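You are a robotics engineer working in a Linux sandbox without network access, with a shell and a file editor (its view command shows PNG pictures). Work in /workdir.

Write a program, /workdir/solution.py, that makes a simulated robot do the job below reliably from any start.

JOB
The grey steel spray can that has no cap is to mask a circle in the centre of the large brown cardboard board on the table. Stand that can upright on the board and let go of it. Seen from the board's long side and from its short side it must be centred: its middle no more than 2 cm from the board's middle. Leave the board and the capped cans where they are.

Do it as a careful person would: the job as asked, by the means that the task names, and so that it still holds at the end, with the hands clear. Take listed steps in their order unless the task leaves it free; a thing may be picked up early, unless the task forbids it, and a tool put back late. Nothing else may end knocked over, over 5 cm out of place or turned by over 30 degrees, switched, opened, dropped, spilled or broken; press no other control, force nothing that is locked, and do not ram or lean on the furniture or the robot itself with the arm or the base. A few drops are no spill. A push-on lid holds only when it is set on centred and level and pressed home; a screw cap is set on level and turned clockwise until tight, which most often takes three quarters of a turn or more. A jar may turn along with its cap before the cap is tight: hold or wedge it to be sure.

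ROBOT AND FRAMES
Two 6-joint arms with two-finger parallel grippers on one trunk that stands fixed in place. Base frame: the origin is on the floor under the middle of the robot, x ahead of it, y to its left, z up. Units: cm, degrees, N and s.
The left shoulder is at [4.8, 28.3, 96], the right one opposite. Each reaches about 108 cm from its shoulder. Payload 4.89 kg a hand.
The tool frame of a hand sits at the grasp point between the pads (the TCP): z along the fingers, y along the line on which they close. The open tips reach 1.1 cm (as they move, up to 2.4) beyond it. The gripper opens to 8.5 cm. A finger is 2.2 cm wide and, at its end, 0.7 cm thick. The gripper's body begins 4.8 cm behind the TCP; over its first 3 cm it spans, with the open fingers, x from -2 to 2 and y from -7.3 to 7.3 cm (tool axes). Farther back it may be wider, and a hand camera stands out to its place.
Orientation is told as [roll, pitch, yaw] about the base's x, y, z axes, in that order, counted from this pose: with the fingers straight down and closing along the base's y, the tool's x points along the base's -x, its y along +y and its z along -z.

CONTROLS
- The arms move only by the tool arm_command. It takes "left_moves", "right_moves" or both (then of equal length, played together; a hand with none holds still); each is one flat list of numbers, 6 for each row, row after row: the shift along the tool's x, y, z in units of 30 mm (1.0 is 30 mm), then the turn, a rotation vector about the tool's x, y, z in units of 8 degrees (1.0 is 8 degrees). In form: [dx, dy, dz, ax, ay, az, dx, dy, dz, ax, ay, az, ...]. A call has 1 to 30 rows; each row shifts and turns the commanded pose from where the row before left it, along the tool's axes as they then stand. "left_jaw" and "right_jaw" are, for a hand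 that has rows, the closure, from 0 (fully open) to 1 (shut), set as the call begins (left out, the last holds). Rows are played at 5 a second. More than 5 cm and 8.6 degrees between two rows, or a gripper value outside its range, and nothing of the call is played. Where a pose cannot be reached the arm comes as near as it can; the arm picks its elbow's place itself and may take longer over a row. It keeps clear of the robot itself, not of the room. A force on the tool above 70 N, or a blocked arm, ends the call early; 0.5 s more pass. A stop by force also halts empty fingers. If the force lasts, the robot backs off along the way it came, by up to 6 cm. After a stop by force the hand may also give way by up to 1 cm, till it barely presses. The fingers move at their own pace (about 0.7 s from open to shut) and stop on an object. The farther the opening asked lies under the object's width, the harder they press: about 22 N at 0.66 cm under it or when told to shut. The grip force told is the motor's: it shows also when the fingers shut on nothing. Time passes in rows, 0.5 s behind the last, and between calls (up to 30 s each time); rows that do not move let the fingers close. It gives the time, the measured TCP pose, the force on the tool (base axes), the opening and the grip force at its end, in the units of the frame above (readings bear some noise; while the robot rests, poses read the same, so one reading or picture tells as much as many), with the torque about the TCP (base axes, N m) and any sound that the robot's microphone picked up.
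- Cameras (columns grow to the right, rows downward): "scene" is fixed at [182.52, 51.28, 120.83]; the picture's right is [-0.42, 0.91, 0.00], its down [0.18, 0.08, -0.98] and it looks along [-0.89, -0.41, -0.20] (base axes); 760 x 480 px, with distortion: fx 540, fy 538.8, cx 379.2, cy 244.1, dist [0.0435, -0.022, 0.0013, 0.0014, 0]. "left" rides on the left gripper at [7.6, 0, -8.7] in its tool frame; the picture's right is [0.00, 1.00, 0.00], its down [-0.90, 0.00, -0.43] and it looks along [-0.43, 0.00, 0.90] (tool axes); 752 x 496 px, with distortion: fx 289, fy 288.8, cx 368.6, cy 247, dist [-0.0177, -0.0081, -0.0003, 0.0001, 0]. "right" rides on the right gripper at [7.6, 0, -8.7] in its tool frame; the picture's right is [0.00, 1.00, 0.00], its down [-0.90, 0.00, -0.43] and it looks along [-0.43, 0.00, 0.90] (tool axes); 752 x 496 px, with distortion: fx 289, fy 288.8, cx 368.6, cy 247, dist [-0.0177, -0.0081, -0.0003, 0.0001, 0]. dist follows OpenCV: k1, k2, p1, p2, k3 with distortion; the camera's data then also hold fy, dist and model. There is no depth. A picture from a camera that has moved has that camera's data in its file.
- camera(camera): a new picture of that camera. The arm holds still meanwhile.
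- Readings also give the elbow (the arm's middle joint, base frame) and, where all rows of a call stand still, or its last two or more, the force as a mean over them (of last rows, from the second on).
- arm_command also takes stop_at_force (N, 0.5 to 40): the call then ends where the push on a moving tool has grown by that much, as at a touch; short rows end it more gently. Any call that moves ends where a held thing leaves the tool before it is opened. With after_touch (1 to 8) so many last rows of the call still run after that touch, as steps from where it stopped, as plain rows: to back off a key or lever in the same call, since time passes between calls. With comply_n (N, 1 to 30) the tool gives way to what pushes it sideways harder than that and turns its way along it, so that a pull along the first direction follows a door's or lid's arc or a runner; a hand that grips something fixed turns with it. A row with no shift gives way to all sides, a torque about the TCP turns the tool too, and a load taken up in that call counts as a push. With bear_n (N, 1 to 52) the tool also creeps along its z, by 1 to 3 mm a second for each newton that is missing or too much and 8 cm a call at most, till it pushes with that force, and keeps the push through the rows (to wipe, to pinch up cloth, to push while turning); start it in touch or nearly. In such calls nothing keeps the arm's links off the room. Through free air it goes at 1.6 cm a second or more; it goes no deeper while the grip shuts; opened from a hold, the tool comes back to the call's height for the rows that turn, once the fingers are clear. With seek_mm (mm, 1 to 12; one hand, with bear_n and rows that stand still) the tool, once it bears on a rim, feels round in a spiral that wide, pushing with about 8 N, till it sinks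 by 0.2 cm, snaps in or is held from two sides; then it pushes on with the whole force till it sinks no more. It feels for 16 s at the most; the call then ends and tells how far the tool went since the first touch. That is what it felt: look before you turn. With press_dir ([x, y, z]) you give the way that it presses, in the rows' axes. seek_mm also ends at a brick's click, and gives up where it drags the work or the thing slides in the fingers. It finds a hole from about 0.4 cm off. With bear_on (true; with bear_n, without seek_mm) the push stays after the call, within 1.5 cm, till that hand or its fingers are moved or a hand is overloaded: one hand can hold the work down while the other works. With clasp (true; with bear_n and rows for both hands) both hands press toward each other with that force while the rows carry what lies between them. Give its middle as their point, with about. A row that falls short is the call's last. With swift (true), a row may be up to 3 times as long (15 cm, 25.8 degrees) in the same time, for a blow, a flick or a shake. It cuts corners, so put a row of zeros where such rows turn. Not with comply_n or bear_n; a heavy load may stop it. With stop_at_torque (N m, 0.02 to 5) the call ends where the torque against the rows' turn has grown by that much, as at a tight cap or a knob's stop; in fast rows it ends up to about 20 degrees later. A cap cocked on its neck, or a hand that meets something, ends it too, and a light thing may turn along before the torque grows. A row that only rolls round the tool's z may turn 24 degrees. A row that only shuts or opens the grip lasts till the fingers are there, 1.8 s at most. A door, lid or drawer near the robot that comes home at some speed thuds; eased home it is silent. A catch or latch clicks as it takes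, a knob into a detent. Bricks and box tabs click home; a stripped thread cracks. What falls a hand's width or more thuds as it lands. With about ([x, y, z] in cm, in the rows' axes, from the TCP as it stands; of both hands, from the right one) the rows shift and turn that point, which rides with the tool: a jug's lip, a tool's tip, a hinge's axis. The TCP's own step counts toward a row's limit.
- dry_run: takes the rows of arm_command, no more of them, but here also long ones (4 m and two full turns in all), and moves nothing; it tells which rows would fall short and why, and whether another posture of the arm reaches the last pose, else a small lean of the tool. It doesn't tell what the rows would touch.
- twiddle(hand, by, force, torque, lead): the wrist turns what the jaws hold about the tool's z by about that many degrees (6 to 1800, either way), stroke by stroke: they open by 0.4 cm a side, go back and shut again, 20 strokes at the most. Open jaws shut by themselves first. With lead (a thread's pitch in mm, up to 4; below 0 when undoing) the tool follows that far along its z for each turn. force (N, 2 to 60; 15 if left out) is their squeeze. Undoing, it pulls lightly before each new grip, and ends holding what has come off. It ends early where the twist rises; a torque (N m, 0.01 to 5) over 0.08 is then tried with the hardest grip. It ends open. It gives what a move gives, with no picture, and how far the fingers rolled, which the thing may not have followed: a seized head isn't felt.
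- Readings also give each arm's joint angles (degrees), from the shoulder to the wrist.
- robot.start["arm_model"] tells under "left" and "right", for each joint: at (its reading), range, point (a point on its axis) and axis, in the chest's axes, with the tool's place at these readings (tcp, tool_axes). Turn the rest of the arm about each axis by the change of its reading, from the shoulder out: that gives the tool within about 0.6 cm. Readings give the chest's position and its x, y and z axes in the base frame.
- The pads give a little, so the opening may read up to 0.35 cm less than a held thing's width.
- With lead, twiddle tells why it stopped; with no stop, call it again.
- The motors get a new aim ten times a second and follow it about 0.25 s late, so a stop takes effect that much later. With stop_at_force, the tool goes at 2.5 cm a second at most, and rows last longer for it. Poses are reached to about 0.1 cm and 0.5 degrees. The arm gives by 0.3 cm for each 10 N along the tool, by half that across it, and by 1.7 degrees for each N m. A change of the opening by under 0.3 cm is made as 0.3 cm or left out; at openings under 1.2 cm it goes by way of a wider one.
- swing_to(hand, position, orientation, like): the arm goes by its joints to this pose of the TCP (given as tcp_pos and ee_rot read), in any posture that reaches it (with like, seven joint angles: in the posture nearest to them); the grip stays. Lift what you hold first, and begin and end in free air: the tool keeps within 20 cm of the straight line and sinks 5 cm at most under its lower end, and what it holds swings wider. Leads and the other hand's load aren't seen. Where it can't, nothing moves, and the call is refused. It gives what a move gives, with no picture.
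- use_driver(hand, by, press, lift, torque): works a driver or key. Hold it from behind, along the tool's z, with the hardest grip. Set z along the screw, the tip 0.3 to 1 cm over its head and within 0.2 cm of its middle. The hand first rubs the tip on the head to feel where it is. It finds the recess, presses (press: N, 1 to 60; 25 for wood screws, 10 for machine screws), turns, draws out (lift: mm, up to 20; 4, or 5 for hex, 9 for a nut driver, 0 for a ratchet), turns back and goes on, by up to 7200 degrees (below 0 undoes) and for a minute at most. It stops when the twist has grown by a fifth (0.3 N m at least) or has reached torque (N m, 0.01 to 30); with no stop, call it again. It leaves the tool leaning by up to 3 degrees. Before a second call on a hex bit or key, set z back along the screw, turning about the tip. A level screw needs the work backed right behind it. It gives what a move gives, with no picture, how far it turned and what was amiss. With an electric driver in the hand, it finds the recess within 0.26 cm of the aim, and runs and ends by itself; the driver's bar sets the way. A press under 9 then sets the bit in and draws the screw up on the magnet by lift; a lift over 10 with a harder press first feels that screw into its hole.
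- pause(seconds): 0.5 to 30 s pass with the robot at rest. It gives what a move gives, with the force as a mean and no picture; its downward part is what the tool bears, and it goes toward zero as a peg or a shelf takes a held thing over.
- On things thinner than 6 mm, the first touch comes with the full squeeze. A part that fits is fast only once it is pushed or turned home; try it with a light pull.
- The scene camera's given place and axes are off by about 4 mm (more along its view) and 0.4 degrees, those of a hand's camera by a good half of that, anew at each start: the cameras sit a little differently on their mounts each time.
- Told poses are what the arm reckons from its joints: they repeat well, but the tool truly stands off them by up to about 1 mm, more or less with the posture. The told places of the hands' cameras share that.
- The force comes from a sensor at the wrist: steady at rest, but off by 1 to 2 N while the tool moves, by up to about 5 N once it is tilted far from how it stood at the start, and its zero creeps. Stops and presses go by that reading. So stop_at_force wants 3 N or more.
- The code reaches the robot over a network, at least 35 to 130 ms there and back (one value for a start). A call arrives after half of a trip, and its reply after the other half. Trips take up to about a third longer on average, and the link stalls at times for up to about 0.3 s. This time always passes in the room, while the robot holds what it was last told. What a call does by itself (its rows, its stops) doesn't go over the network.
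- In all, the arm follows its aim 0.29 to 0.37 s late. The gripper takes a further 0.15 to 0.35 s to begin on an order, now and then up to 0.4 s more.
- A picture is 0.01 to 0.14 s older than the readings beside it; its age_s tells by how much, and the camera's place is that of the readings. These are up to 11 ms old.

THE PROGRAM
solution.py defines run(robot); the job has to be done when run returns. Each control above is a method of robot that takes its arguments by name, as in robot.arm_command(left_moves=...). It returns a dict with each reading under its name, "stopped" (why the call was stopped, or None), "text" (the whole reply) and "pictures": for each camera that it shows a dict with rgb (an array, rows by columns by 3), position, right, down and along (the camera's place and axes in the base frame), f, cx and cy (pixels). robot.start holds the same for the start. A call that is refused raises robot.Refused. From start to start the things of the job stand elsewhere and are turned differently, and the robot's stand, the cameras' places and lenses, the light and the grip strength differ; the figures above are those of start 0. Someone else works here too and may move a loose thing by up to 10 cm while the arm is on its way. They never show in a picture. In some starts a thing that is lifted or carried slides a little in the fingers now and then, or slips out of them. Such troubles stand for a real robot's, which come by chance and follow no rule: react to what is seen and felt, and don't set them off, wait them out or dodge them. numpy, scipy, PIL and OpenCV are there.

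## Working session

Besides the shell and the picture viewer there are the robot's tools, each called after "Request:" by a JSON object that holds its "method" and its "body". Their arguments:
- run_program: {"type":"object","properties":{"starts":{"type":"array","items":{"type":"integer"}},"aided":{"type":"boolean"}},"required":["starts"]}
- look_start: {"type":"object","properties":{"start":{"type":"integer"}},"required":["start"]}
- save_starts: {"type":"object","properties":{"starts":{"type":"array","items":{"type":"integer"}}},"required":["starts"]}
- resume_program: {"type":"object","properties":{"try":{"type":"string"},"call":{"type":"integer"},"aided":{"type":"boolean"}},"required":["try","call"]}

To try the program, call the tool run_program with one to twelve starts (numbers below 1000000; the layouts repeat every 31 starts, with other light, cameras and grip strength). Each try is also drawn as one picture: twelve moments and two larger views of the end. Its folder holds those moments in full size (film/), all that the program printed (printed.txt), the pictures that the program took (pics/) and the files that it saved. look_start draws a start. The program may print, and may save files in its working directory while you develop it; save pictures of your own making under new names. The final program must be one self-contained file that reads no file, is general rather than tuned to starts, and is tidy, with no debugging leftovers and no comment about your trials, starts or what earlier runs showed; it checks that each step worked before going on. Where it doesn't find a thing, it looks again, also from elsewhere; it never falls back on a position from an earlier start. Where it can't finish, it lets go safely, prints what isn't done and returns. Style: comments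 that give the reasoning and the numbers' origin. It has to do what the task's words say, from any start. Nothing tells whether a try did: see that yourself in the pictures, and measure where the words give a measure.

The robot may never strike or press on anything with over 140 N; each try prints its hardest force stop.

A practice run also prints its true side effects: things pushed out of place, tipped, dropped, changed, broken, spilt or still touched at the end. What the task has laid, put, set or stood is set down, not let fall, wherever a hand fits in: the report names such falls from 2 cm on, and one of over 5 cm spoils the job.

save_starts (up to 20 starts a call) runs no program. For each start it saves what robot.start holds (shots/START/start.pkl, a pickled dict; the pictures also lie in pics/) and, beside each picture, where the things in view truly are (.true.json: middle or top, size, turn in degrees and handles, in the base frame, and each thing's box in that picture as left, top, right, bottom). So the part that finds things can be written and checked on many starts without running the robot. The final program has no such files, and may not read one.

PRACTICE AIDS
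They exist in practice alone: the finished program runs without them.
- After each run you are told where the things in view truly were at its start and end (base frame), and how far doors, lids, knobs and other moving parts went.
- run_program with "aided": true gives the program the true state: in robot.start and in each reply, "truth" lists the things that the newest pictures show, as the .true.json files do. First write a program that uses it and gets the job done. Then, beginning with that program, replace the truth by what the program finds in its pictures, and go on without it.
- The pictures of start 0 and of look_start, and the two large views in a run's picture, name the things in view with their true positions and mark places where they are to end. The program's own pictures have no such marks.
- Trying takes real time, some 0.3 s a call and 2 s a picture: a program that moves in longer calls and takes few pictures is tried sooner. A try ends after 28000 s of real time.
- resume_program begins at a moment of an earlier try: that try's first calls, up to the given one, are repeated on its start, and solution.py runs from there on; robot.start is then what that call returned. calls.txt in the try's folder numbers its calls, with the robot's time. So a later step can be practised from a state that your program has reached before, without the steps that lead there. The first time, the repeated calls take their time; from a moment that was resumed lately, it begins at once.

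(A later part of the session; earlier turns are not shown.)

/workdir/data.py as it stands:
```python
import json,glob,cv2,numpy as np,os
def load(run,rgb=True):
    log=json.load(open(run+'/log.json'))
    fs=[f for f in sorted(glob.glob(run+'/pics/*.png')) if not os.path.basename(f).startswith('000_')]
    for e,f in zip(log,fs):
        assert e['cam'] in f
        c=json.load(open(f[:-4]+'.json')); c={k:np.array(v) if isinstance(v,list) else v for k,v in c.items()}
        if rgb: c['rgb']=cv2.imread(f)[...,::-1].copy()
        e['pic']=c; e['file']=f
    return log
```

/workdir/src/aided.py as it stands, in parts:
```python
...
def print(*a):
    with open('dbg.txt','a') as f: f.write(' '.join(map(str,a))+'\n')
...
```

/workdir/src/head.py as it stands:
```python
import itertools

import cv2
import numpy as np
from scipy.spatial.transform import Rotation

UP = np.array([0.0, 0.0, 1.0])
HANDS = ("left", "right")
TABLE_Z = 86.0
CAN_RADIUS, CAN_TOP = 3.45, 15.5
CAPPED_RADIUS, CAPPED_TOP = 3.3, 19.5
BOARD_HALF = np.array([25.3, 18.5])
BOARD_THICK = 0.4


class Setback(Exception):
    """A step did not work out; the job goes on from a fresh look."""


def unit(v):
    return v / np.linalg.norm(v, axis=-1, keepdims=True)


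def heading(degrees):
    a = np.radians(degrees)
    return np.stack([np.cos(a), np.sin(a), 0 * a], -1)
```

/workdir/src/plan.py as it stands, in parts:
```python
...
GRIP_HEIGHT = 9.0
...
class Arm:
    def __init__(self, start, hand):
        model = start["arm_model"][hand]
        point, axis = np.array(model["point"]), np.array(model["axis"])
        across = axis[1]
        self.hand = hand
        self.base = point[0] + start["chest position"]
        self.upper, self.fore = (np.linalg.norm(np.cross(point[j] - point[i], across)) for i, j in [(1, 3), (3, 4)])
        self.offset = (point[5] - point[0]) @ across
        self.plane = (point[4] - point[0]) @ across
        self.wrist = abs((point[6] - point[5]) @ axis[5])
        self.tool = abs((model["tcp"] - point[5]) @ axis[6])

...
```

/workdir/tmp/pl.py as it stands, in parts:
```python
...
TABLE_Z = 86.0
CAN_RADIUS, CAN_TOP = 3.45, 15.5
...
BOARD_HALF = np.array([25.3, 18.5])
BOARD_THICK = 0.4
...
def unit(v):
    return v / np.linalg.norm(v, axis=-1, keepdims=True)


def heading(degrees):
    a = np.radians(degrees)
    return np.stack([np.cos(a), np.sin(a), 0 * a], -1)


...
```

View /workdir/tmp/a.png

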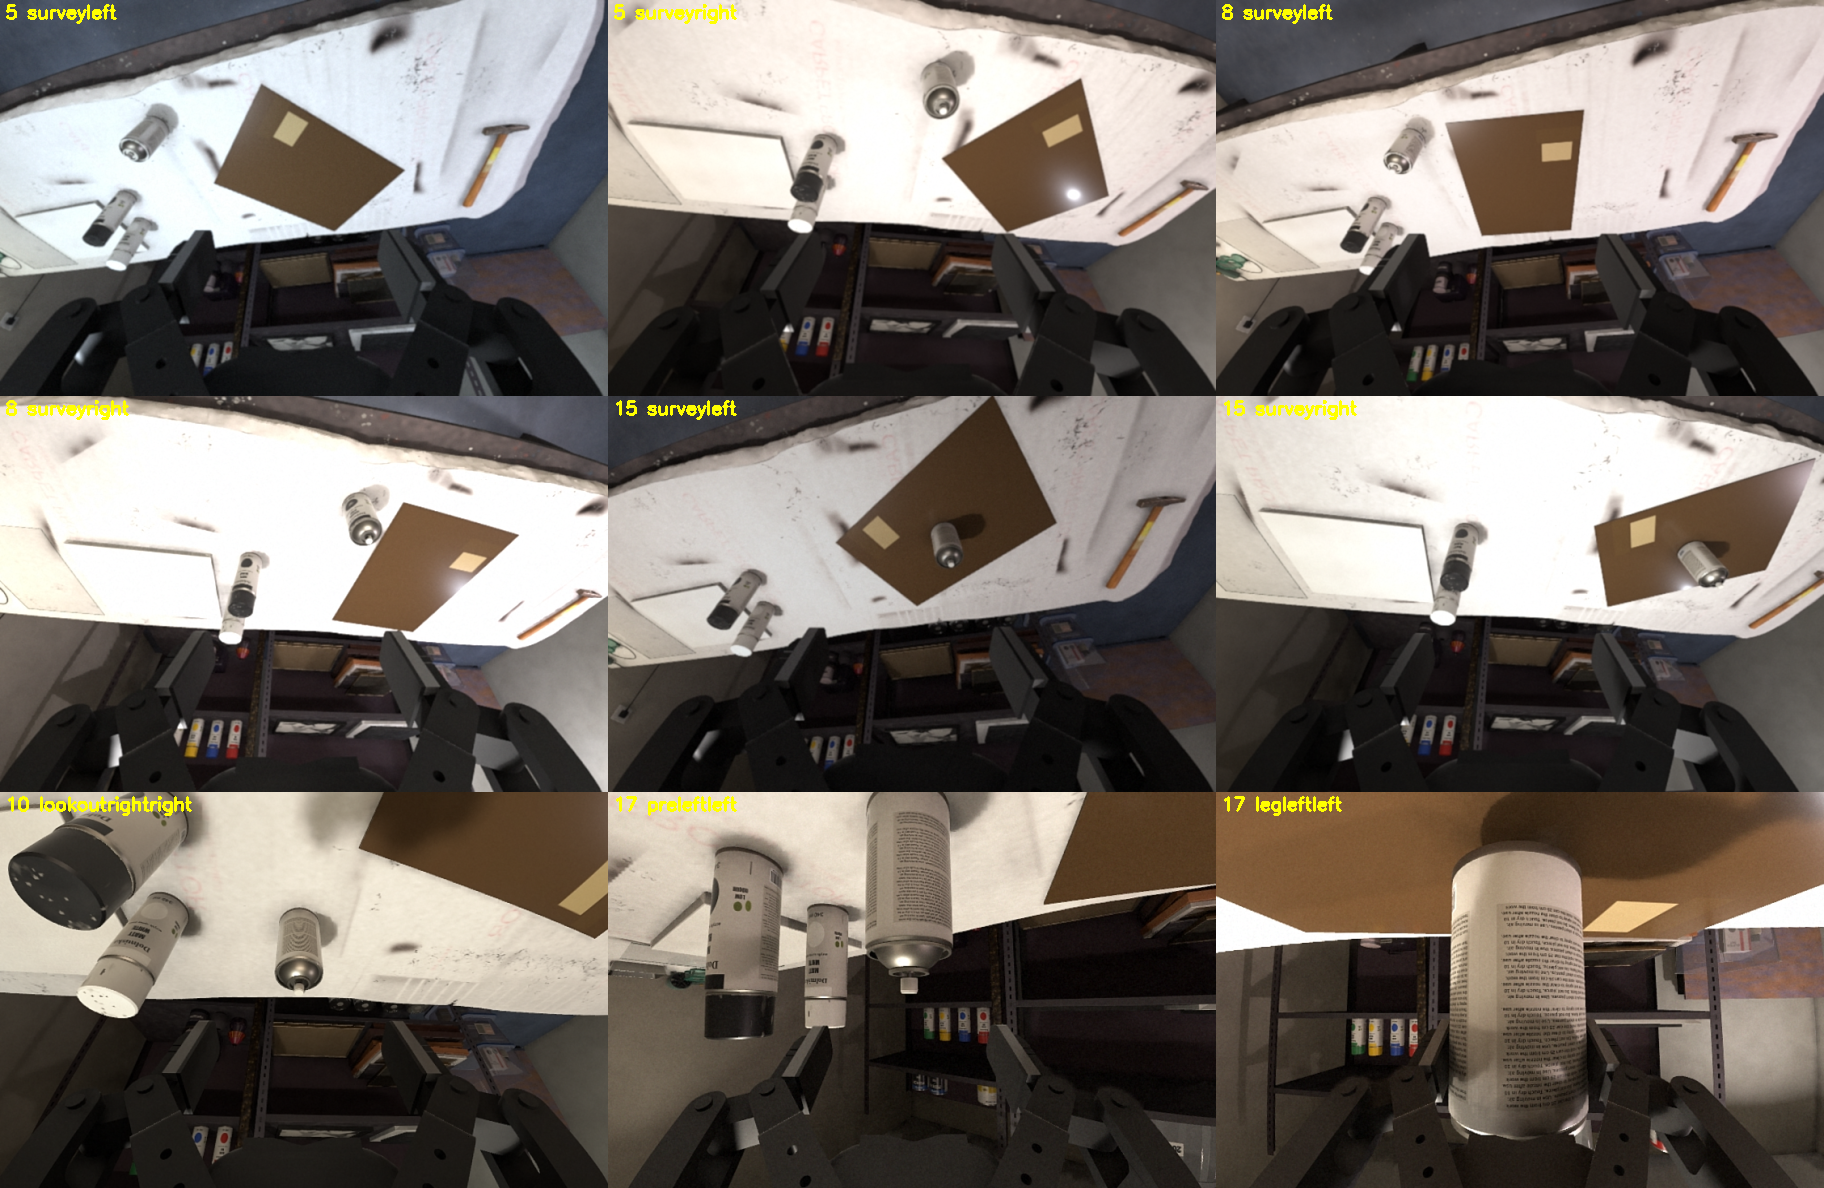

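```bash
cd /workdir; cat > src/vision.py <<'E'

class View:
    def __init__(self, picture, on_hand):
        self.camera = picture
        self.on_hand = on_hand
        self.place = np.asarray(picture["position"], float)
        self.axes = np.array([picture["right"], picture["down"], picture["along"]], float)
        self.colour = np.log(picture["rgb"].astype(np.float32) + 20)
        self.light = self.colour.mean(axis=2)
        self.edge_maps = {}

    def project(self, points):
        c = self.camera
        x, y, depth = np.moveaxis((points - self.place) @ self.axes.T, -1, 0)
        x, y = (np.clip(v / np.maximum(depth, 1e-3), -2, 2) for v in (x, y))
        k1, k2, p1, p2, k3 = c.get("dist", np.zeros(5))
        r2 = x * x + y * y
        radial = 1 + r2 * (k1 + r2 * (k2 + r2 * k3))
        u = c["cx"] + c["f"] * (x * radial + 2 * p1 * x * y + p2 * (r2 + 2 * x * x))
        v = c["cy"] + c.get("fy", c["f"]) * (y * radial + 2 * p2 * x * y + p1 * (r2 + 2 * y * y))
        rows, columns = self.light.shape
        seen = (depth > 1) & (r2 < 3) & (u > 1) & (u < columns - 2) & (v > 1) & (v < rows - 2)
        if self.on_hand:
            seen &= (y < 0.62) & ~((y > 0.11) & (abs(x) > 0.31) & (abs(x) < 0.37 + 1.6 * y))
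        return u, v, seen

    @staticmethod
    def pixels(image, u, v):
        rows, columns = image.shape[:2]
        return image[np.clip(v + 0.5, 0, rows - 1).astype(int), np.clip(u + 0.5, 0, columns - 1).astype(int)]

    def edges(self, blur):
        if blur not in self.edge_maps:
            gy, gx = np.gradient(cv2.GaussianBlur(self.light, (0, 0), blur))
            step = (gx + 1j * gy) * np.float32(2.5 * np.hypot(blur, 1))
            self.edge_maps[blur] = step ** 2 / (abs(step) ** 2 + 0.15 ** 2)
        return self.edge_maps[blur]

    def support(self, curves, slack):
        """curves: (hypotheses, ..., points, 3)"""
        distance = np.linalg.norm(curves[len(curves) // 2].reshape(-1, 3).mean(0) - self.place)
        blur = float(np.clip(np.round(2 * slack * self.camera["f"] / distance) / 2, 1, 8))
        u, v, seen = self.project(curves)
        tangent = np.diff(u + 1j * v) + 1e-9
        seen = seen[..., 1:] & seen[..., :-1]
        edge = self.pixels(self.edges(blur), (u[..., 1:] + u[..., :-1]) / 2, (v[..., 1:] + v[..., :-1]) / 2)
        match = -(edge * np.conj(tangent) / tangent).real
        return (match * seen).mean(-1), seen.mean(-1)


Shape = namedtuple("Shape", "radius wall cone rings")
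OPEN_CAN = Shape(3.42, 11.8, ((3.1, 12.0), (1.7, 13.6)), ((3.42, 11.8), (1.6, 13.7)))
CAPPED_CAN = Shape(3.28, 15.2, ((3.17, 15.5), (3.05, 19.3)), ((3.28, 15.2), (3.0, 19.5)))


def can_outline(shape, feet, eye):
    towards = (eye - feet) * [1, 1, 0]
    away = np.linalg.norm(towards, axis=1)[:, None] + 1e-6
    rise = (eye[2] - feet[:, 2])[:, None]
    towards = towards / away
    sideways = np.cross(UP, towards)
    along = np.linspace(0, 1, 9)

    def curve(radius, height, angle):
        radius, height, angle = (v[..., None] for v in np.broadcast_arrays(radius, height, angle))
        return feet[:, None] + height * UP + radius * (np.cos(angle) * towards[:, None] + np.sin(angle) * sideways[:, None])

    limb = np.arccos(np.minimum(shape.radius / away, 1))
    sweep = 2 * along - 1
    (r0, h0), (r1, h1) = shape.cone
    cone_limb = np.arccos(np.clip((r0 - (r0 - r1) / (h1 - h0) * (rise - h0)) / away, -0.7, 1))
    (rs, hs), (rt, ht) = shape.rings
    parts = [curve(shape.radius, 0.5 + along * (shape.wall - 1), side * limb) for side in (-1, 1)]
    parts += [curve(shape.radius, 0.0, 0.9 * limb * sweep), curve(rs, hs, 0.9 * limb * sweep)]
    parts += [curve(r0 + along * (r1 - r0), h0 + along * (h1 - h0), side * cone_limb) for side in (-1, 1)]
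    parts += [curve(rt, ht, 1.5 * sweep + back + 0 * limb) for back in (0, np.pi)]
    parts += [curve(rs, hs, side * (limb + 0.8 * along)) for side in (-1, 1)]
    return np.stack(parts, 1)
E
cat > tmp/lib.py <<'E'
import sys,glob,time; sys.path.insert(0,'/workdir')
from collections import namedtuple
exec(open('/workdir/src/head.py').read()+open('/workdir/src/vision.py').read())
from data import load
def truth(e,L):
    c=e['T']['webbing spray can']; b=e['T']['cardboard backing board']
    return np.array([*c['centre'][:2],c['foot_top_z'][0]]),b,[np.array([*t['centre'][:2],86]) for k,t in L[-1]['T'].items() if k[:3]=='cap']
E
cat > tmp/t3.py <<'E'
from lib import *
np.set_printoptions(precision=2,suppress=True,linewidth=150)
from collections import defaultdict
S=defaultdict(list)
for r in sorted(glob.glob('runs/00[567]*')):
    L=load(r)
    for e in L:
        st=e['stage'].replace('left','').replace('right','')
        if st not in('survey','lookout','pre','after') or (st!='survey' and not e['stage'].endswith(e['cam'])): continue
        v=View(e['pic'],e['cam']!='scene'); can,b,caps=truth(e,L)
        for name,f in [('open',can)]+[('cap',c) for c in caps]:
          for mn,sh in(('O',OPEN_CAN),('C',CAPPED_CAN)):
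            d=np.array([[x,y,0] for x in np.arange(-.6,.61,.15) for y in np.arange(-.6,.61,.15)])
            m,s=v.support(can_outline(sh,f+d,v.place),0.25)
            k=m.mean(1).argmax()
            if s[k].mean()>.7: S[(st if e['cam']!='scene' else 'scene',name,mn)].append([*m[k],*d[k,:2]])
for k in sorted(S): a=np.array(S[k]); print(k,len(a),a[:,:10].mean(0),'sd',a[:,10:].std(0))
E
python3 tmp/t3.py
```

```text
('after', 'cap', 'C') 6 [ 0.51  0.27  0.48  0.42  0.83  0.48  0.62  0.7  -0.33 -0.12] sd [0.5  0.27]
('after', 'cap', 'O') 7 [ 0.59  0.23  0.34  0.11 -0.02 -0.22  0.16  0.28 -0.09  0.08] sd [0.34 0.19]
('after', 'open', 'C') 26 [ 0.53  0.55  0.21  0.08 -0.17 -0.09  0.1   0.23  0.13  0.16] sd [0.49 0.23]
('after', 'open', 'O') 26 [0.7  0.71 0.21 0.36 0.48 0.7  0.23 0.39 0.38 0.4 ] sd [0.28 0.28]
('lookout', 'cap', 'C') 33 [0.51 0.46 0.45 0.59 0.8  0.77 0.28 0.74 0.11 0.07] sd [0.35 0.25]
('lookout', 'cap', 'O') 40 [ 0.46  0.48  0.46  0.2  -0.06 -0.17  0.29  0.12  0.09  0.02] sd [0.44 0.34]
('lookout', 'open', 'C') 29 [ 0.66  0.72  0.62 -0.09  0.06 -0.05  0.04  0.05  0.03 -0.05] sd [0.27 0.28]
('lookout', 'open', 'O') 29 [0.75 0.81 0.49 0.51 0.68 0.78 0.43 0.4  0.82 0.91] sd [0.23 0.24]
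('pre', 'cap', 'C') 35 [ 0.52  0.29  0.39  0.46  0.68  0.51  0.35  0.23 -0.04  0.02] sd [0.47 0.31]
('pre', 'cap', 'O') 44 [ 0.38  0.3   0.44  0.06  0.   -0.1   0.1   0.16 -0.14  0.18] sd [0.41 0.36]
('pre', 'open', 'C') 29 [ 0.62  0.63  0.43  0.07  0.17  0.18 -0.06 -0.05  0.09 -0.02] sd [0.38 0.26]
('pre', 'open', 'O') 29 [0.74 0.79 0.43 0.25 0.57 0.56 0.22 0.43 0.57 0.55] sd [0.27 0.27]
('scene', 'cap', 'C') 82 [0.74 0.59 0.34 0.43 0.69 0.7  0.42 0.48 0.03 0.08] sd [0.42 0.48]
('scene', 'cap', 'O') 84 [ 0.64  0.43  0.31 -0.04 -0.06 -0.    0.26  0.14  0.06  0.15] sd [0.45 0.44]
('scene', 'open', 'C') 50 [ 0.52  0.55  0.64  0.07 -0.04 -0.09  0.08  0.06  0.04  0.02] sd [0.41 0.4 ]
('scene', 'open', 'O') 50 [0.66 0.64 0.58 0.26 0.48 0.37 0.24 0.34 0.53 0.48] sd [0.42 0.46]
('survey', 'cap', 'C') 124 [0.59 0.72 0.63 0.64 0.8  0.83 0.37 0.79 0.34 0.22] sd [0.29 0.29]
('survey', 'cap', 'O') 139 [ 0.54  0.6   0.62  0.18 -0.13 -0.12  0.38 -0.04  0.07  0.14] sd [0.44 0.31]
('survey', 'open', 'C') 86 [ 0.59  0.61  0.7   0.12  0.01 -0.06  0.01  0.06  0.09 -0.01] sd [0.4  0.39]
('survey', 'open', 'O') 92 [0.7  0.74 0.61 0.52 0.52 0.53 0.41 0.35 0.62 0.62] sd [0.35 0.36]
```

```bash
cd /workdir; cat >> src/vision.py <<'E'


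def grid(*ranges):
    return np.stack(np.meshgrid(*ranges, indexing="ij"), -1)


def climb(score, start, steps):
    """Pattern search"""
    best = np.array(start, float)
    offsets = grid(*[np.arange(-3, 4) * s for s in steps]).reshape(-1, len(steps))
    for scale in (1.0, 0.4, 0.15):
        trials = best + scale * offsets
        values = score(trials, scale * steps[0])
        best = trials[np.argmax(values)]
    return best, values.max()


def agreement(views, curves_from, slack):
    match, seen = np.sum([[v.mean(-1) for v in view.support(curves_from(view.place), slack)] for view in views], axis=0)
    return match / np.maximum(seen, 0.6 * len(views))


class Board(namedtuple("Board", "x y yaw")):
    @property
    def middle(self):
        return np.array([self.x, self.y, TABLE_Z + BOARD_THICK])

    def offset(self, places):
        return (places - self.middle) @ heading(self.yaw + np.array([0, 90])).T

    def outside(self, places):
        beyond = abs(self.offset(places)) - BOARD_HALF
        return np.linalg.norm(np.maximum(beyond, 0), axis=-1) + np.minimum(beyond.max(-1), 0)

    def ground(self, places):
        z = TABLE_Z + BOARD_THICK * (self.outside(places) < 0)
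        return places * [1, 1, 0] + z[..., None] * UP


def board_outline(boards):
    corners = np.array([[1, 1], [-1, 1], [-1, -1], [1, -1]]) * BOARD_HALF
    rim = np.linspace(corners, np.roll(corners, 1, axis=0), 25, axis=1)
    x, y, yaw = (v[:, None, None] for v in boards.T)
    middle = np.stack([x, y, 0 * x + TABLE_Z + BOARD_THICK / 2], -1)
    return middle + rim[..., :1] * heading(yaw) + rim[..., 1:] * heading(yaw + 90)


def fit_board(views, near, step=0.7):
    def score(boards, slack):
        outline = board_outline(boards)
        return agreement(views, lambda eye: outline, slack)
    best, value = climb(score, near, (step, step, 2 * step))
    return Board(*best), value


WORK_AREA = grid(np.arange(40.0, 141), np.arange(-80.0, 81), [TABLE_Z])[:, :, 0]


def find_board(views):
    brown, count = 0, 0
    for view in views:
        u, v, seen = view.project(WORK_AREA)
        colour = view.pixels(view.colour, u, v)
        warmth = colour[..., 0] - colour[..., 2]
        brown = brown + seen * np.clip((warmth - np.median(warmth[seen])) / 0.3, 0, 1)
        count = count + seen
    brown = (brown / np.maximum(count, 1)).astype(np.float32)
    patch = grid(np.arange(-36.0, 37), np.arange(-36.0, 37), [0.0])[:, :, 0]
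    best = (-np.inf, None)
    for yaw in range(0, 180, 3):
        outside = Board(0, 0, yaw).outside(patch)
        kernel = (outside < 0) - 1.0 * ((outside > 0) & (outside < 4))
        fit = cv2.filter2D(brown, -1, kernel, borderType=cv2.BORDER_CONSTANT)
        cell = np.unravel_index(np.argmax(fit), fit.shape)
        best = max(best, (fit[cell], (*WORK_AREA[cell][:2], yaw)))
    return fit_board(views, best[1])


def fit_can(views, shape, near, step=0.4):
    def score(places, slack):
        feet = np.column_stack([places, np.full(len(places), near[2])])
        return agreement(views, lambda eye: can_outline(shape, feet, eye), slack)
    best, value = climb(score, near[:2], (step, step))
    return np.array([*best, near[2]]), value


Can = namedtuple("Can", "score capped foot")


def find_cans(views, board, area):
    feet = board.ground(area).reshape(-1, 3)
    found = []
    for shape in (OPEN_CAN, CAPPED_CAN):
        fit = agreement(views, lambda eye: can_outline(shape, feet, eye), 0.4)
        for _ in range(6):
            near = feet[np.argmax(fit)]
            fit[np.linalg.norm(feet - near, axis=1) < 4] = -1
            foot, score = fit_can(views, shape, near)
            found.append(Can(score, shape is CAPPED_CAN, foot))
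    cans = []
    for can in sorted(found, key=lambda can: -can.score):
        if all(np.linalg.norm(can.foot - other.foot) > 6 for other in cans):
            cans.append(can)
    return cans
E
cat > tmp/t4.py <<'E'
from lib import *
np.set_printoptions(precision=2,suppress=True,linewidth=150)
pat=sys.argv[1]
for r in sorted(glob.glob(pat)):
    L=load(r)
    for i,e in enumerate(L):
        if e['stage']=='survey' and e['cam']=='left':
            t=time.time()
            V=[View(x['pic'],x['cam']!='scene') for x in L[i:i+2]]; can,b,caps=truth(L[i+2],L)
            B,s=find_board(V); cans=find_cans(V,B,WORK_AREA)
            o=[]
            for c in cans[:5]:
                ref=[can] if not c.capped else caps
                d=min([np.linalg.norm((c.foot-x)[:2]) for x in ref]+[99])
                o.append('%s%.2f%s'%('C' if c.capped else 'O',c.score,'(%.1f)'%d if d<3 else 'x'))
            print(r[5:],'B%.2f'%s,B.middle[:2]-b['centre'][:2],'%.0f'%((B.yaw-b['yaw']+90)%180-90),*o,'%.1fs'%(time.time()-t))
E
python3 tmp/t4.py 'runs/00[67]*'
```

```text
006_start1 B0.90 [-0.19 -0.02] 0 C0.66(0.4) C0.50(1.3) O0.45(0.5) O0.32x C0.29x 1.5s
006_start1 B0.85 [-0.32  0.03] -1 C0.67(0.6) O0.49(0.3) C0.49(1.3) O0.31x O0.29x 1.3s
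006_start1 B0.88 [-0.18 -0.  ] -0 C0.65(0.5) O0.54(0.3) C0.48(1.0) O0.32x C0.29x 1.3s
006_start2 B0.95 [-0.31 -0.2 ] -0 C0.65(0.5) O0.59(0.4) O0.36x O0.30x C0.28x 1.3s
006_start2 B0.95 [-0.28 -0.2 ] -0 C0.64(0.5) O0.59(0.4) O0.37x O0.30x C0.27x 1.3s
006_start2 B0.95 [-0.31 -0.09] -0 C0.64(0.5) O0.57(0.2) O0.32x O0.29x C0.27x 1.3s
006_start2 B0.89 [-0.43 -0.28] -0 C0.65(0.5) O0.51(0.1) O0.35x O0.30x C0.27x 1.4s
006_start2 B0.93 [-0.43 -0.11] -0 C0.65(0.5) O0.44(0.3) O0.32x O0.28x C0.25x 1.2s
006_start23 B0.94 [0.11 0.19] -0 O0.53(0.5) C0.53(0.4) O0.45x C0.28x O0.28x 1.3s
006_start23 B0.93 [-0.11  0.22] -0 C0.53(0.3) O0.47(0.8) O0.43x C0.29x O0.26x 1.2s
006_start3 B0.92 [-0.11 -0.38] -0 C0.68(0.2) O0.55x O0.53(1.1) O0.33x O0.26x 1.2s
006_start3 B0.92 [-0.08 -0.3 ] 0 C0.69(0.1) O0.56x O0.53(0.6) O0.32x O0.29x 1.2s
006_start4 B0.90 [-0.42  0.32] 0 O0.61(0.2) C0.56(0.1) O0.32x C0.31(2.0) C0.26x 1.3s
006_start4 B0.90 [-0.42  0.36] 0 C0.59(0.0) O0.39(1.4) C0.34(1.6) O0.32x O0.31x 1.3s
006_start6 B0.95 [ 0.07 -0.09] -0 O0.65(0.4) C0.61(0.4) C0.44(0.7) C0.33x O0.28x 1.2s
006_start6 B0.94 [0.07 0.02] -0 C0.61(0.6) O0.45(0.5) C0.44(0.8) C0.29x O0.28x 1.2s
007_start10 B0.90 [-0.23 -0.21] 0 O0.72(0.2) C0.65(0.7) C0.49(0.3) C0.38x C0.33x 1.3s
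007_start10 B0.90 [-0.12 -0.21] -0 C0.66(0.7) C0.48(0.6) O0.45(0.4) C0.36x C0.35x 1.4s
007_start11 B0.91 [ 0.12 -0.22] -0 O0.69(0.6) C0.65(0.4) C0.40(0.6) O0.30x O0.29x 1.3s
007_start11 B0.91 [ 0.09 -0.22] -0 C0.63(0.5) O0.55(0.4) C0.39(2.6) O0.29x O0.28x 1.2s
007_start12 B0.92 [ 0.23 -0.4 ] 0 C0.62(0.4) O0.49(0.5) C0.44(0.5) C0.41x C0.37x 1.3s
007_start12 B0.92 [ 0.23 -0.32] 0 C0.61(0.4) C0.45(0.5) C0.42x O0.39(0.5) C0.38x 1.4s
007_start13 B0.93 [-0.01 -0.18] -0 O0.76(0.1) C0.66(0.2) C0.45(0.2) O0.32x C0.29x 1.4s
007_start13 B0.93 [ 0.03 -0.18] 1 C0.65(0.3) C0.46(0.8) O0.35(1.3) O0.31x O0.30x 1.3s
007_start14 B0.94 [-0.28 -0.36] 0 C0.66(0.6) C0.54x O0.45(0.1) O0.40x C0.38x 1.4s
007_start14 B0.94 [-0.28 -0.28] -1 C0.70(0.6) C0.53x O0.45(0.6) O0.40x C0.39x 1.4s
007_start15 B0.88 [ 0.12 -0.28] 0 C0.65(0.2) C0.53(0.2) O0.47(0.4) C0.38x C0.37x 1.4s
007_start15 B0.85 [ 0.12 -0.29] -0 C0.62(0.1) C0.55(0.3) O0.49(0.4) C0.41x C0.35x 1.3s
007_start15 B0.86 [ 0.12 -0.28] 0 C0.64(0.2) C0.50(0.3) O0.48(0.3) C0.38x C0.38x 1.2s
007_start15 B0.86 [ 0.12 -0.28] 0 C0.63(0.2) C0.52(0.3) O0.45(0.7) C0.39x C0.37x 1.3s
007_start16 B0.77 [-0.09 -0.35] 0 C0.59(0.8) O0.52(0.7) C0.46(1.4) O0.28x C0.27x 1.2s
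007_start16 B0.77 [-0.02 -0.32] 0 C0.58(1.1) O0.52(0.2) C0.48(1.4) O0.28x C0.27x 1.2s
007_start17 B0.92 [-0.01 -0.31] 0 O0.71(0.6) C0.63(0.8) C0.43(0.7) C0.37x C0.34x 1.3s
007_start17 B0.91 [ 0.1  -0.38] 0 C0.60(0.6) O0.53(0.4) C0.45(0.4) C0.39x C0.35x 1.2s
007_start5 B0.93 [-0.71 -0.09] -0 C0.63(0.6) O0.40(0.3) C0.36x O0.30x C0.29x 1.2s
007_start5 B0.91 [-0.71 -0.19] -0 C0.64(0.6) O0.36(0.3) C0.36x O0.30x C0.29x 1.1s
007_start5 B0.92 [-0.61 -0.09] -0 C0.60(0.5) C0.36x O0.34(1.9) O0.30x C0.26x 1.2s
007_start7 B0.97 [ 0.22 -0.32] 0 C0.63(0.2) O0.63(0.6) C0.37(0.4) O0.28x C0.27x 1.2s
007_start7 B0.95 [ 0.19 -0.32] 0 C0.62(0.4) O0.45(0.4) C0.37(0.6) O0.28x C0.23x 1.2s
007_start8 B0.96 [-0.22 -0.29] -1 C0.65(0.3) O0.53x O0.45(0.4) C0.27x O0.26x 1.1s
007_start8 B0.94 [-0.22 -0.08] -0 C0.64(0.4) O0.52x O0.40(1.6) O0.27x C0.26x 1.1s
007_start9 B0.92 [-0.55 -0.09] 0 C0.63(0.7) O0.61(0.5) C0.45(0.9) O0.38x C0.36x 1.2s
007_start9 B0.91 [-0.59 -0.09] 0 C0.63(0.8) O0.55(0.6) C0.47(1.0) O0.35x O0.34x 1.2s
```

```bash
cd /workdir; cat > tmp/t5.py <<'E'
from lib import *
def crop(v,foot,sh,draw=True,S=300):
    u,w,_=v.project(foot+UP*(7 if sh is OPEN_CAN else 10)); r=max(14*v.camera['f']/np.linalg.norm(foot-v.place),20); k=S/2/r
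    M=np.array([[k,0,S/2-k*u],[0,k,S/2-k*w]]); im=cv2.warpAffine(v.camera['rgb'][...,::-1].copy(),M,(S,S),flags=cv2.INTER_CUBIC)
    if draw:
        a,b,s=v.project(can_outline(sh,foot[None],v.place)[0])
        for x,y in zip(a.ravel(),b.ravel()): cv2.circle(im,(int(k*(x-u)+S/2),int(k*(y-w)+S/2)),1,(0,0,255),-1)
    return im
if __name__=='__main__':
  rows=[]
  for r,n in [('006_start3',0),('007_start5',0),('007_start5',-1),('007_start14',0)]:
    L=load('runs/'+r); i=[i for i,e in enumerate(L) if e['stage']=='survey' and e['cam']=='left'][n]
    V=[View(x['pic'],x['cam']!='scene') for x in L[i:i+3]]; can,b,caps=truth(L[i+2],L)
    w=max(caps,key=lambda c:c[0])
    rows.append(np.hstack([crop(v,can,OPEN_CAN) for v in V]+[crop(v,w,CAPPED_CAN) for v in V])); print(caps)
  cv2.imwrite('tmp/a.png',np.vstack(rows))
E
python3 tmp/t5.py
```

```text
[array([ 98.5, -35. ,  86. ]), array([112. , -38.5,  86. ])]
[array([ 93.5, -45. ,  86. ])]
[array([ 93.5, -45. ,  86. ])]
[array([ 88.5, -35. ,  86. ])]
```

View /workdir/tmp/a.png

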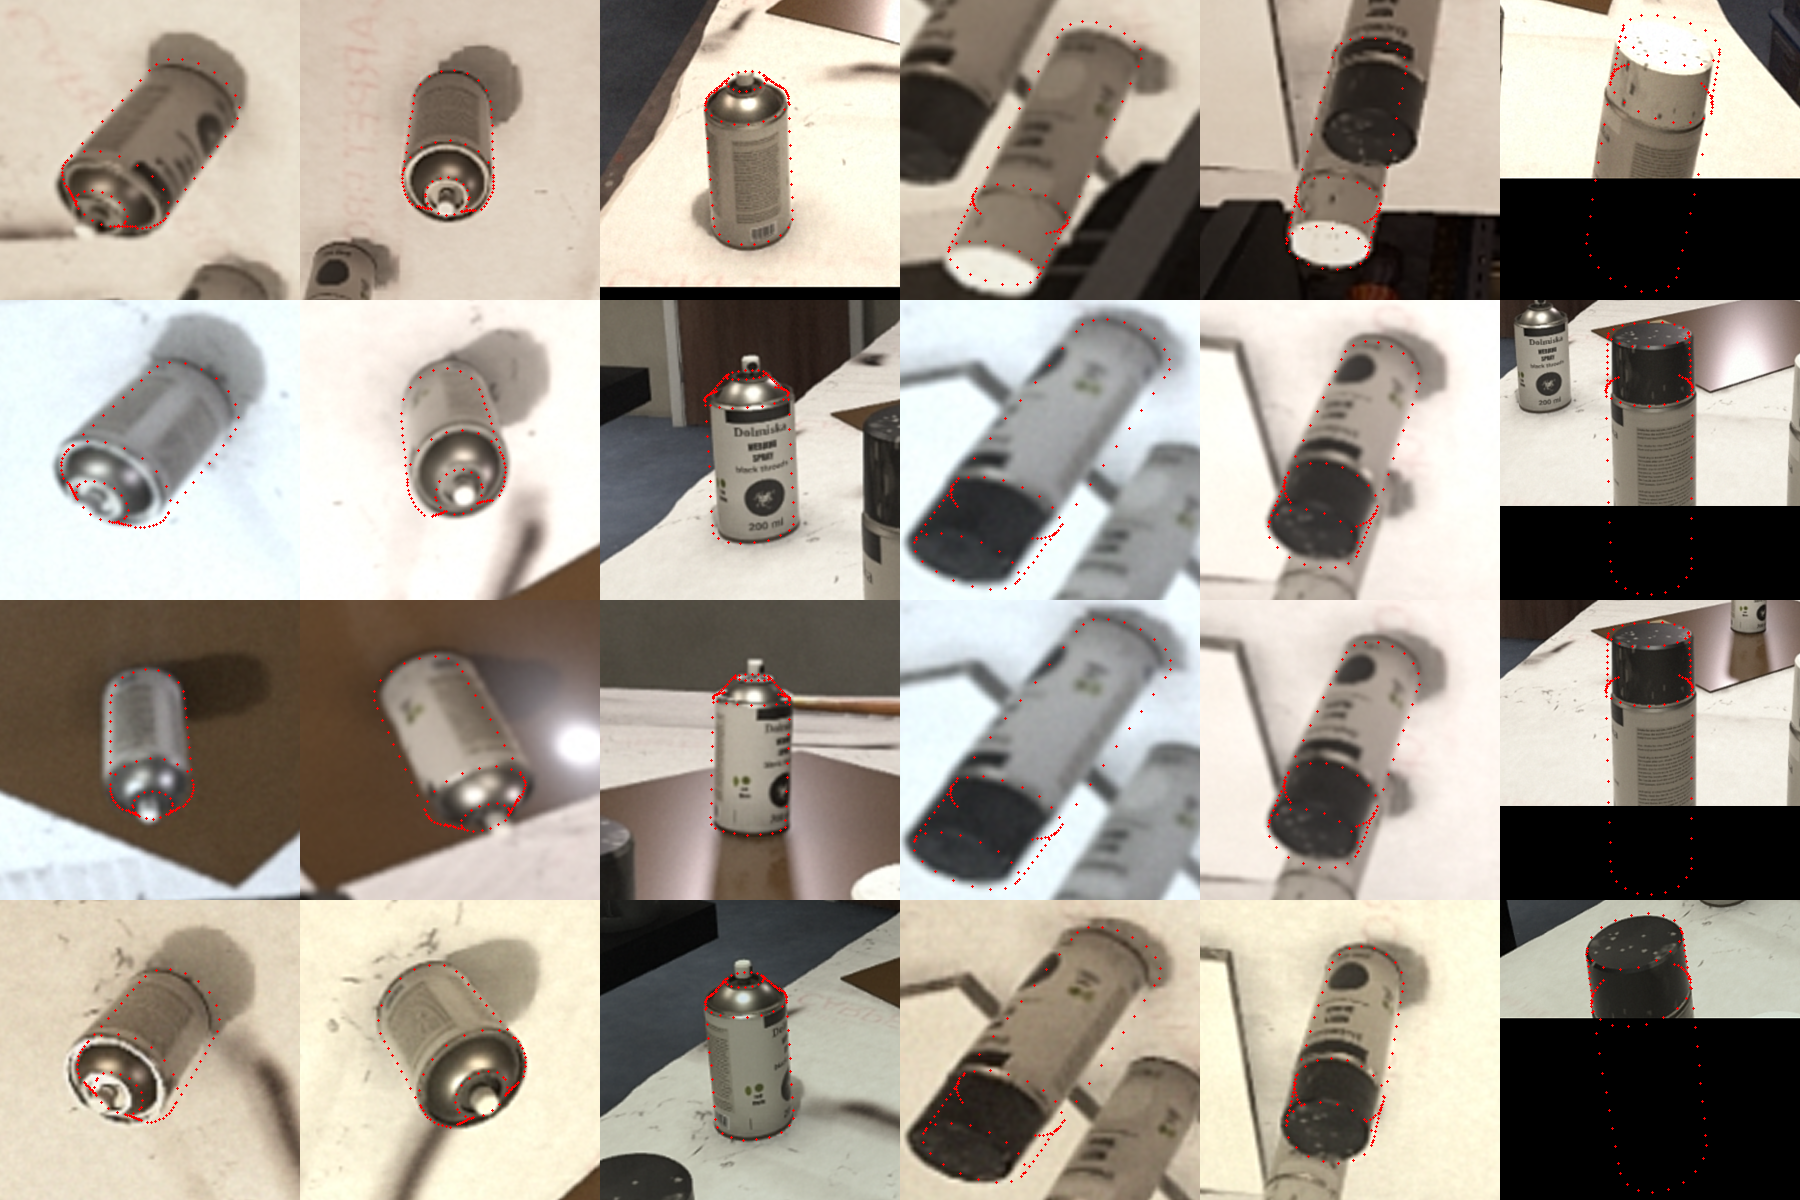

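```bash
cd /workdir; python3 - <<'E'
s=open('src/vision.py').read()
s=s.replace('''            gy, gx = np.gradient(cv2.GaussianBlur(self.light, (0, 0), blur))
            step = (gx + 1j * gy) * np.float32(2.5 * np.hypot(blur, 1))
            self.edge_maps[blur] = step ** 2 / (abs(step) ** 2 + 0.15 ** 2)
''','''            gy, gx = np.gradient(cv2.GaussianBlur(np.dstack([self.light, self.warmth]), (0, 0), blur), axis=(0, 1))
            step = (gx + 1j * gy) * np.float32(2.5 * np.hypot(blur, 1))
            self.edge_maps[blur] = (step ** 2).sum(-1) / ((abs(step) ** 2).sum(-1) + G0 ** 2)
''')
s=s.replace('''        self.colour = np.log(picture["rgb"].astype(np.float32) + 20)
        self.light = self.colour.mean(axis=2)
''','''        colour = np.log(picture["rgb"].astype(np.float32) + 20)
        self.light = colour.mean(axis=2)
        self.warmth = colour[..., 0] - colour[..., 2]
        self.free = np.ones(self.light.shape, np.uint8)
''')
s=s.replace('''        colour = view.pixels(view.colour, u, v)
        warmth = colour[..., 0] - colour[..., 2]
''','''        warmth = view.pixels(view.warmth, u, v)
''')
s=s.replace('''        return u, v, seen

''','''        return u, v, seen & (self.pixels(self.free, u, v) > 0)

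    def blank(self, points):
        u, v, _ = self.project(points.reshape(-1, 3))
        hull = cv2.convexHull(np.column_stack([u, v]).astype(np.int32))
        cv2.fillConvexPoly(self.free, hull, 0)
        cv2.polylines(self.free, [hull], True, 0, 5)

''')
s='G0=0.15\n'+s[:s.index('def fit_can(')]+'''def fit_can(view, shape, near, step=0.25):
    def score(places, slack):
        feet = np.column_stack([places, np.full(len(places), near[2])])
        return view.support(can_outline(shape, feet, view.place), slack)[0].mean(-1)
    best, value = climb(score, near[:2], (step, step))
    foot = np.array([*best, near[2]])
    seen = view.support(can_outline(shape, foot[None], view.place), 0)[1].mean()
    return foot, value, seen


Can = namedtuple("Can", "score shape foot fits")


def fit_can_in_all(views, shape, near):
    fits = [fit_can(view, shape, near) for view in views]
    feet, match, seen = map(np.array, zip(*fits))
    weight = np.maximum(match, 0.01) ** 2 / np.linalg.norm([view.place - near for view in views], axis=1) ** 2
    return Can(match.sum() / max(seen.sum(), 0.6 * len(views)), shape, weight @ feet / weight.sum(), feet)


def find_cans(views, board, area, N=5):
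    feet = board.ground(area).reshape(-1, 3)
    guesses = []
    for shape in (OPEN_CAN, CAPPED_CAN):
        fit = agreement(views, lambda eye: can_outline(shape, feet, eye), 0.5)
        for _ in range(8):
            near = feet[np.argmax(fit)]
            fit[np.linalg.norm(feet - near, axis=1) < 3] = -1
            guesses.append((shape, near))
    cans = []
    while guesses and len(cans) < N:
        can = max((fit_can_in_all(views, *guess) for guess in guesses), key=lambda can: can.score)
        cans.append(can)
        for view, foot in zip(views, can.fits):
            view.blank(can_outline(can.shape, foot[None], view.place))
        guesses = [guess for guess in guesses if np.linalg.norm(guess[1] - can.foot) > 6]
    return cans
'''
open('src/vision.py','w').write(s)
s=open('tmp/lib.py').read()
s=s[:s.index('def truth')]+'''def truth(e,L):
    c=e['T']['webbing spray can']; b=e['T']['cardboard backing board']; T=L[-1]['T']
    bl=np.array([*T['cap0']['centre'][:2],86]) if 'cap0' in T else np.array([*T['cap1']['centre'][:2],86])-[13.5,-3.5,0]
    return np.array([*c['centre'][:2],c['foot_top_z'][0]]),b,[bl,bl+[13.5,-3.5,0]]
'''
open('tmp/lib.py','w').write(s)
E
cat > tmp/t4.py <<'E'
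from lib import *
import lib
np.set_printoptions(precision=2,suppress=True,linewidth=150)
pat=sys.argv[1]; n=int(sys.argv[2]); exec(sys.argv[3] if len(sys.argv)>3 else '',vars(lib))
R=[]
for r in sorted(glob.glob(pat)):
    L=load(r); I=[i for i,e in enumerate(L) if e['stage']=='survey' and e['cam']=='left']
    for i in (I[0],I[-1]):
            t=time.time()
            V=[View(x['pic'],x['cam']!='scene') for x in L[i:i+n]]; can,b,caps=truth(L[i+2],L)
            B,s=find_board(V[:2]); cans=find_cans(V,B,WORK_AREA)
            o=[]; row=[0,9,0,9,0,9,0,0]
            for c in cans[:5]:
                cap=c.shape is CAPPED_CAN
                d=[np.linalg.norm((c.foot-x)[:2]) for x in (caps if cap else [can])]; k=np.argmin(d); d=d[k]
                o.append('%s%.2f%s'%('C' if cap else 'O',c.score,'(%.1f)'%d if d<3 else 'x'))
                if d<3: j=2*(k+1 if cap else 0); row[j:j+2]=c.score,d
                else: row[6+cap]=max(row[6+cap],c.score)
            R.append(row)
            if min(row[0],row[2],row[4])-max(row[6:])<.15 or row[1]>1: print(r[5:],*o,'%.1fs'%(time.time()-t))
R=np.array(R); print('open,err,black,err,white,err,ghostO,ghostC'); print(R.min(0),R.mean(0),R.max(0),sep='\n')
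E
(python3 tmp/t4.py 'runs/00[67]*' 2 > tmp/o1 & python3 tmp/t4.py 'runs/00[67]*' 3 > tmp/o2; wait); cat tmp/o1 tmp/o2
```

```text
006_start1 C0.69(0.3) O0.67(0.5) C0.37(1.4) C0.32x O0.30x 1.9s
006_start1 C0.69(0.4) O0.68(0.3) C0.36(1.3) C0.31x O0.29x 1.7s
006_start2 C0.66(0.5) O0.64(0.5) C0.32x O0.11x O0.10x 1.7s
006_start2 C0.66(0.4) O0.64(0.1) C0.25x O0.17x C0.13x 1.7s
006_start23 C0.63(0.4) O0.58(0.6) C0.32x C0.31x O0.28x 1.7s
006_start23 C0.65(0.3) O0.64(0.6) C0.33x C0.31x C0.29x 1.7s
006_start3 C0.72(0.0) O0.69(0.8) C0.31x C0.33x O0.30x 1.7s
006_start3 C0.71(0.3) O0.69(0.4) O0.32x C0.31x C0.31x 1.7s
006_start4 O0.66(0.1) C0.66(0.4) C0.36(1.8) O0.29x O0.28x 1.8s
006_start4 C0.68(0.5) O0.66(0.3) O0.31x C0.28x C0.31x 1.8s
007_start10 O0.75(0.1) C0.67(0.8) C0.58(1.0) C0.44x C0.37x 1.7s
007_start10 O0.74(0.0) C0.67(0.6) C0.55(1.1) C0.42x C0.37x 1.7s
007_start11 O0.73(0.6) C0.70(0.3) C0.33(0.4) C0.32x C0.31x 1.8s
007_start11 O0.71(0.4) C0.69(0.2) C0.34x C0.32(1.1) C0.32x 1.8s
007_start12 C0.63(0.5) O0.62(0.5) C0.51(0.6) C0.44x C0.36x 1.7s
007_start12 O0.66(0.3) C0.62(0.4) C0.51(0.7) C0.44x C0.39x 1.7s
007_start13 O0.78(0.1) C0.70(0.2) C0.39(1.0) C0.37x C0.31x 1.7s
007_start13 C0.69(0.6) O0.62(0.2) C0.36x C0.36(1.1) O0.35x 1.8s
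007_start14 O0.75(0.3) C0.71(0.5) C0.57(0.5) C0.42x C0.38x 1.9s
007_start15 C0.71(0.1) O0.64(0.5) C0.53(0.3) C0.43x C0.40x 1.8s
007_start15 O0.73(0.3) C0.69(0.1) C0.54(0.3) C0.45x C0.40x 1.9s
007_start16 O0.71(0.4) C0.69(0.2) C0.39(1.1) O0.27x C0.13x 1.6s
007_start16 C0.69(0.1) O0.68(0.2) C0.42(1.8) C0.32x O0.30x 1.7s
007_start17 O0.72(0.6) C0.64(0.2) C0.55(0.4) C0.42x C0.36x 1.7s
007_start17 C0.64(0.1) O0.61(0.4) C0.56(0.3) C0.43x C0.38x 1.6s
007_start5 C0.62(0.7) O0.58(0.2) C0.44(1.0) C0.31x C0.33x 1.9s
007_start7 O0.69(0.6) C0.66(0.2) C0.36(1.5) C0.35x C0.32x 1.8s
007_start7 C0.67(0.1) O0.62(0.6) C0.36x C0.35(0.8) C0.31x 1.8s
007_start8 C0.68(0.4) O0.59(0.4) C0.32x C0.29x O0.26x 1.9s
007_start8 C0.68(0.4) O0.66(0.2) C0.31x O0.26x O0.27x 1.9s
007_start9 C0.67(1.1) O0.62(0.5) C0.54(1.2) C0.44x C0.40x 1.7s
007_start9 O0.72(0.3) C0.67(0.6) C0.55(1.2) C0.43x C0.42x 1.8s
open,err,black,err,white,err,ghostO,ghostC
[0.57 0.02 0.62 0.   0.   0.29 0.   0.  ]
[0.67 0.36 0.67 0.39 0.35 2.99 0.11 0.34]
[0.78 0.81 0.72 1.12 0.58 9.   0.35 0.45]
006_start1 O0.58(0.5) C0.58(0.2) C0.33(0.6) O0.20x C0.08x 2.6s
006_start1 O0.64(0.2) C0.58(0.3) C0.33(0.4) C0.24x O0.19x 2.4s
006_start2 O0.60(0.3) C0.61(0.4) C0.23(0.9) C0.23x O0.16x 2.5s
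006_start2 O0.64(0.2) C0.58(0.2) C0.24(0.6) O0.22x O0.09x 2.2s
006_start3 O0.72(0.6) C0.70(0.4) C0.34(0.7) C0.24x C0.23x 2.5s
006_start3 C0.69(0.4) O0.58(0.4) C0.37(0.5) C0.24x C0.22x 2.6s
006_start6 O0.65(0.6) C0.52(0.3) C0.45(0.6) C0.26x C0.31x 2.5s
007_start12 O0.63(0.5) C0.63(0.3) C0.43(0.8) C0.36x C0.31x 2.3s
007_start12 O0.68(0.4) C0.62(0.3) C0.44(0.8) C0.36x C0.30x 2.3s
007_start14 C0.70(0.5) O0.61(0.1) C0.41(0.5) C0.35x C0.28x 2.4s
007_start14 C0.71(0.4) O0.70(0.2) C0.40(0.5) C0.32x C0.29x 2.6s
007_start16 O0.72(0.3) C0.68(0.3) C0.36(0.6) O0.21x O0.21x 2.6s
007_start16 C0.67(0.2) O0.60(0.2) C0.38(1.1) O0.25x O0.21x 2.5s
007_start7 O0.61(0.6) C0.57(0.1) C0.36x C0.25x C0.23x 2.4s
007_start7 O0.60(0.6) C0.57(0.1) C0.34x C0.25x C0.23x 2.4s
007_start8 O0.63(0.0) C0.61(0.2) C0.30(0.4) O0.23x O0.20x 2.5s
007_start8 O0.67(0.1) C0.61(0.3) C0.31(0.4) C0.28x O0.23x 2.4s
open,err,black,err,white,err,ghostO,ghostC
[0.51 0.04 0.52 0.07 0.   0.06 0.   0.  ]
[0.63 0.35 0.63 0.33 0.43 1.04 0.07 0.25]
[0.72 0.64 0.71 0.94 0.59 9.   0.25 0.36]
```

```bash
cd /workdir; cat >> src/vision.py <<'E'


def label_patch(view, feet, leans):
    """..."""
    towards = unit((view.place - feet[len(feet) // 2]) * [1, 1, 0])
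    sideways = np.cross(UP, towards)
    height, angle = np.moveaxis(grid(np.arange(-0.3, 12.4, 0.15), np.linspace(-0.8, 0.8, 13)), -1, 0)
    front = CAN_RADIUS * np.cos(angle) + leans[:, None, None] * (height - GRIP_HEIGHT)
    points = (feet[:, None, None] + front[..., None] * towards
              + (CAN_RADIUS * np.sin(angle))[..., None] * sideways
              + (height - leans[:, None, None] * CAN_RADIUS * np.cos(angle))[..., None] * UP)
    u, v, seen = view.project(points)
    print_ = cv2.GaussianBlur(view.light, (0, 0), S1) - cv2.GaussianBlur(view.light, (0, 0), S2)
    return view.pixels(np.tanh(print_ / TT), u, v) * seen, seen


S1, S2, TT = 2.5, 10, 0.1


def slide_in_hand(before, foot_before, now, foot_now):
    reference, known = label_patch(before, foot_before[None], np.zeros(1))
    drop, shift, lean = grid(np.arange(-0.4, 4.5, 0.1), np.arange(-0.6, 0.61, 0.2), np.arange(-0.06, 0.07, 0.03)).reshape(-1, 3).T
    feet = foot_now - drop[:, None] * UP + shift[:, None] * unit((foot_now - now.place) * [1, 1, 0])
    patches, seen = label_patch(now, feet, lean)
    total = lambda v: (v * seen * known).sum((1, 2))
    match = total(patches * reference) / np.sqrt(total(patches ** 2) * total(reference ** 2) + 1e-9)
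    best = np.argmax(match)
    return drop[best], match[best]
E
echo "GRIP_HEIGHT=9.0" >> tmp/lib.py
cat > tmp/t6.py <<'E'
from lib import *
np.set_printoptions(precision=2,suppress=True,linewidth=150)
from collections import defaultdict
S=defaultdict(list); SL=[]
for r in sorted(glob.glob('runs/00[567]*')):
    L=load(r)
    for e in L:
        if not e['stage'].endswith(e['cam']): continue
        h=e['cam']; st=e['stage'][:-len(h)]; can,b,caps=truth(e,L); B=Board(*b['centre'][:2],b['yaw'])
        tcp=np.array(e['now'][h+'_tcp_pos']); yaw=e['now'][h+'_ee_rot'][2]; F=heading(yaw+np.array([0,90]))
        v=View(e['pic'],True)
        if st=='lookout':
            area=can+np.random.uniform(-.5,.5,3)*[1,1,0]+grid(np.arange(-14.,15),np.arange(-14.,15),[0])
            cs=find_cans([v],B,area,3); o=[c for c in cs if c.shape is OPEN_CAN]
            S[st].append([o[0].score,o[1].score if len(o)>1 else 0,*F@(o[0].foot-can)])
        if st in('pre','grasp','gripped','after'):
            f,m,s=fit_can(v,OPEN_CAN,can+np.random.uniform(-.6,.6,3)*[1,1,0],0.3)
            g=[fit_can(v,OPEN_CAN,can+d*3*F[k],.3)[1] for d in(-1,1) for k in(0,1)]
            S[st].append([m/s,max(g)/s,*F@(f-can)])
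        if st=='gripped': ref=(v,can,F@(can-tcp),(can-tcp)[2],e['T']['webbing spray can']['centre'][2]-tcp[2])
        if st in('leg',) or st=='held':
            d,m=slide_in_hand(ref[0],ref[1],v,tcp+ref[2]@F+ref[3]*UP)
            SL.append([ref[4]-(e['T']['webbing spray can']['centre'][2]-tcp[2]),d,m])
for k,a in S.items(): a=np.array(a); print(k,len(a),'score,other,along,lateral',a.min(0),a.mean(0),a.max(0),a.std(0)[2:])
SL=np.array(SL); k=SL[:,0]<.4; print(SL[k].min(0),SL[k].mean(0),SL[k].max(0)); print(SL[~k].T)
E
time python3 tmp/t6.py
```

```text
lookout 29 score,other,along,lateral [ 0.59  0.   -0.12 -0.53] [ 0.71  0.21  0.28 -0.02] [0.77 0.36 0.8  0.46] [0.28 0.18]
pre 29 score,other,along,lateral [ 0.42  0.23 -0.31 -0.54] [ 0.52  0.37  0.3  -0.01] [0.65 0.5  1.29 0.31] [0.38 0.18]
grasp 29 score,other,along,lateral [ 0.09  0.09 -0.23 -0.23] [0.33 0.21 0.3  0.04] [0.52 0.37 1.52 0.38] [0.38 0.15]
gripped 29 score,other,along,lateral [ 0.18  0.12 -0.09 -0.21] [0.33 0.18 0.31 0.05] [0.5  0.33 0.97 0.36] [0.29 0.14]
after 26 score,other,along,lateral [ 0.3   0.19 -0.17 -0.31] [0.5  0.31 0.4  0.08] [0.67 0.46 1.74 0.45] [0.46 0.19]
[-0.07 -0.1   0.32] [0.02 0.05 0.72] [0.36 0.4  0.94]
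[[0.73 3.13 3.07 4.56 4.61 4.58 4.94 0.57 0.55 0.52 0.52 3.72 3.58 3.72]
 [0.8  3.1  2.8  4.4  4.4  4.4  4.3  0.4  0.4  0.4  0.4  3.7  3.8  2.4 ]
 [0.64 0.52 0.26 0.61 0.37 0.51 0.44 0.69 0.52 0.41 0.42 0.59 0.47 0.29]]
real	1m14.482s
user	1m7.055s
sys	0m7.232s
```

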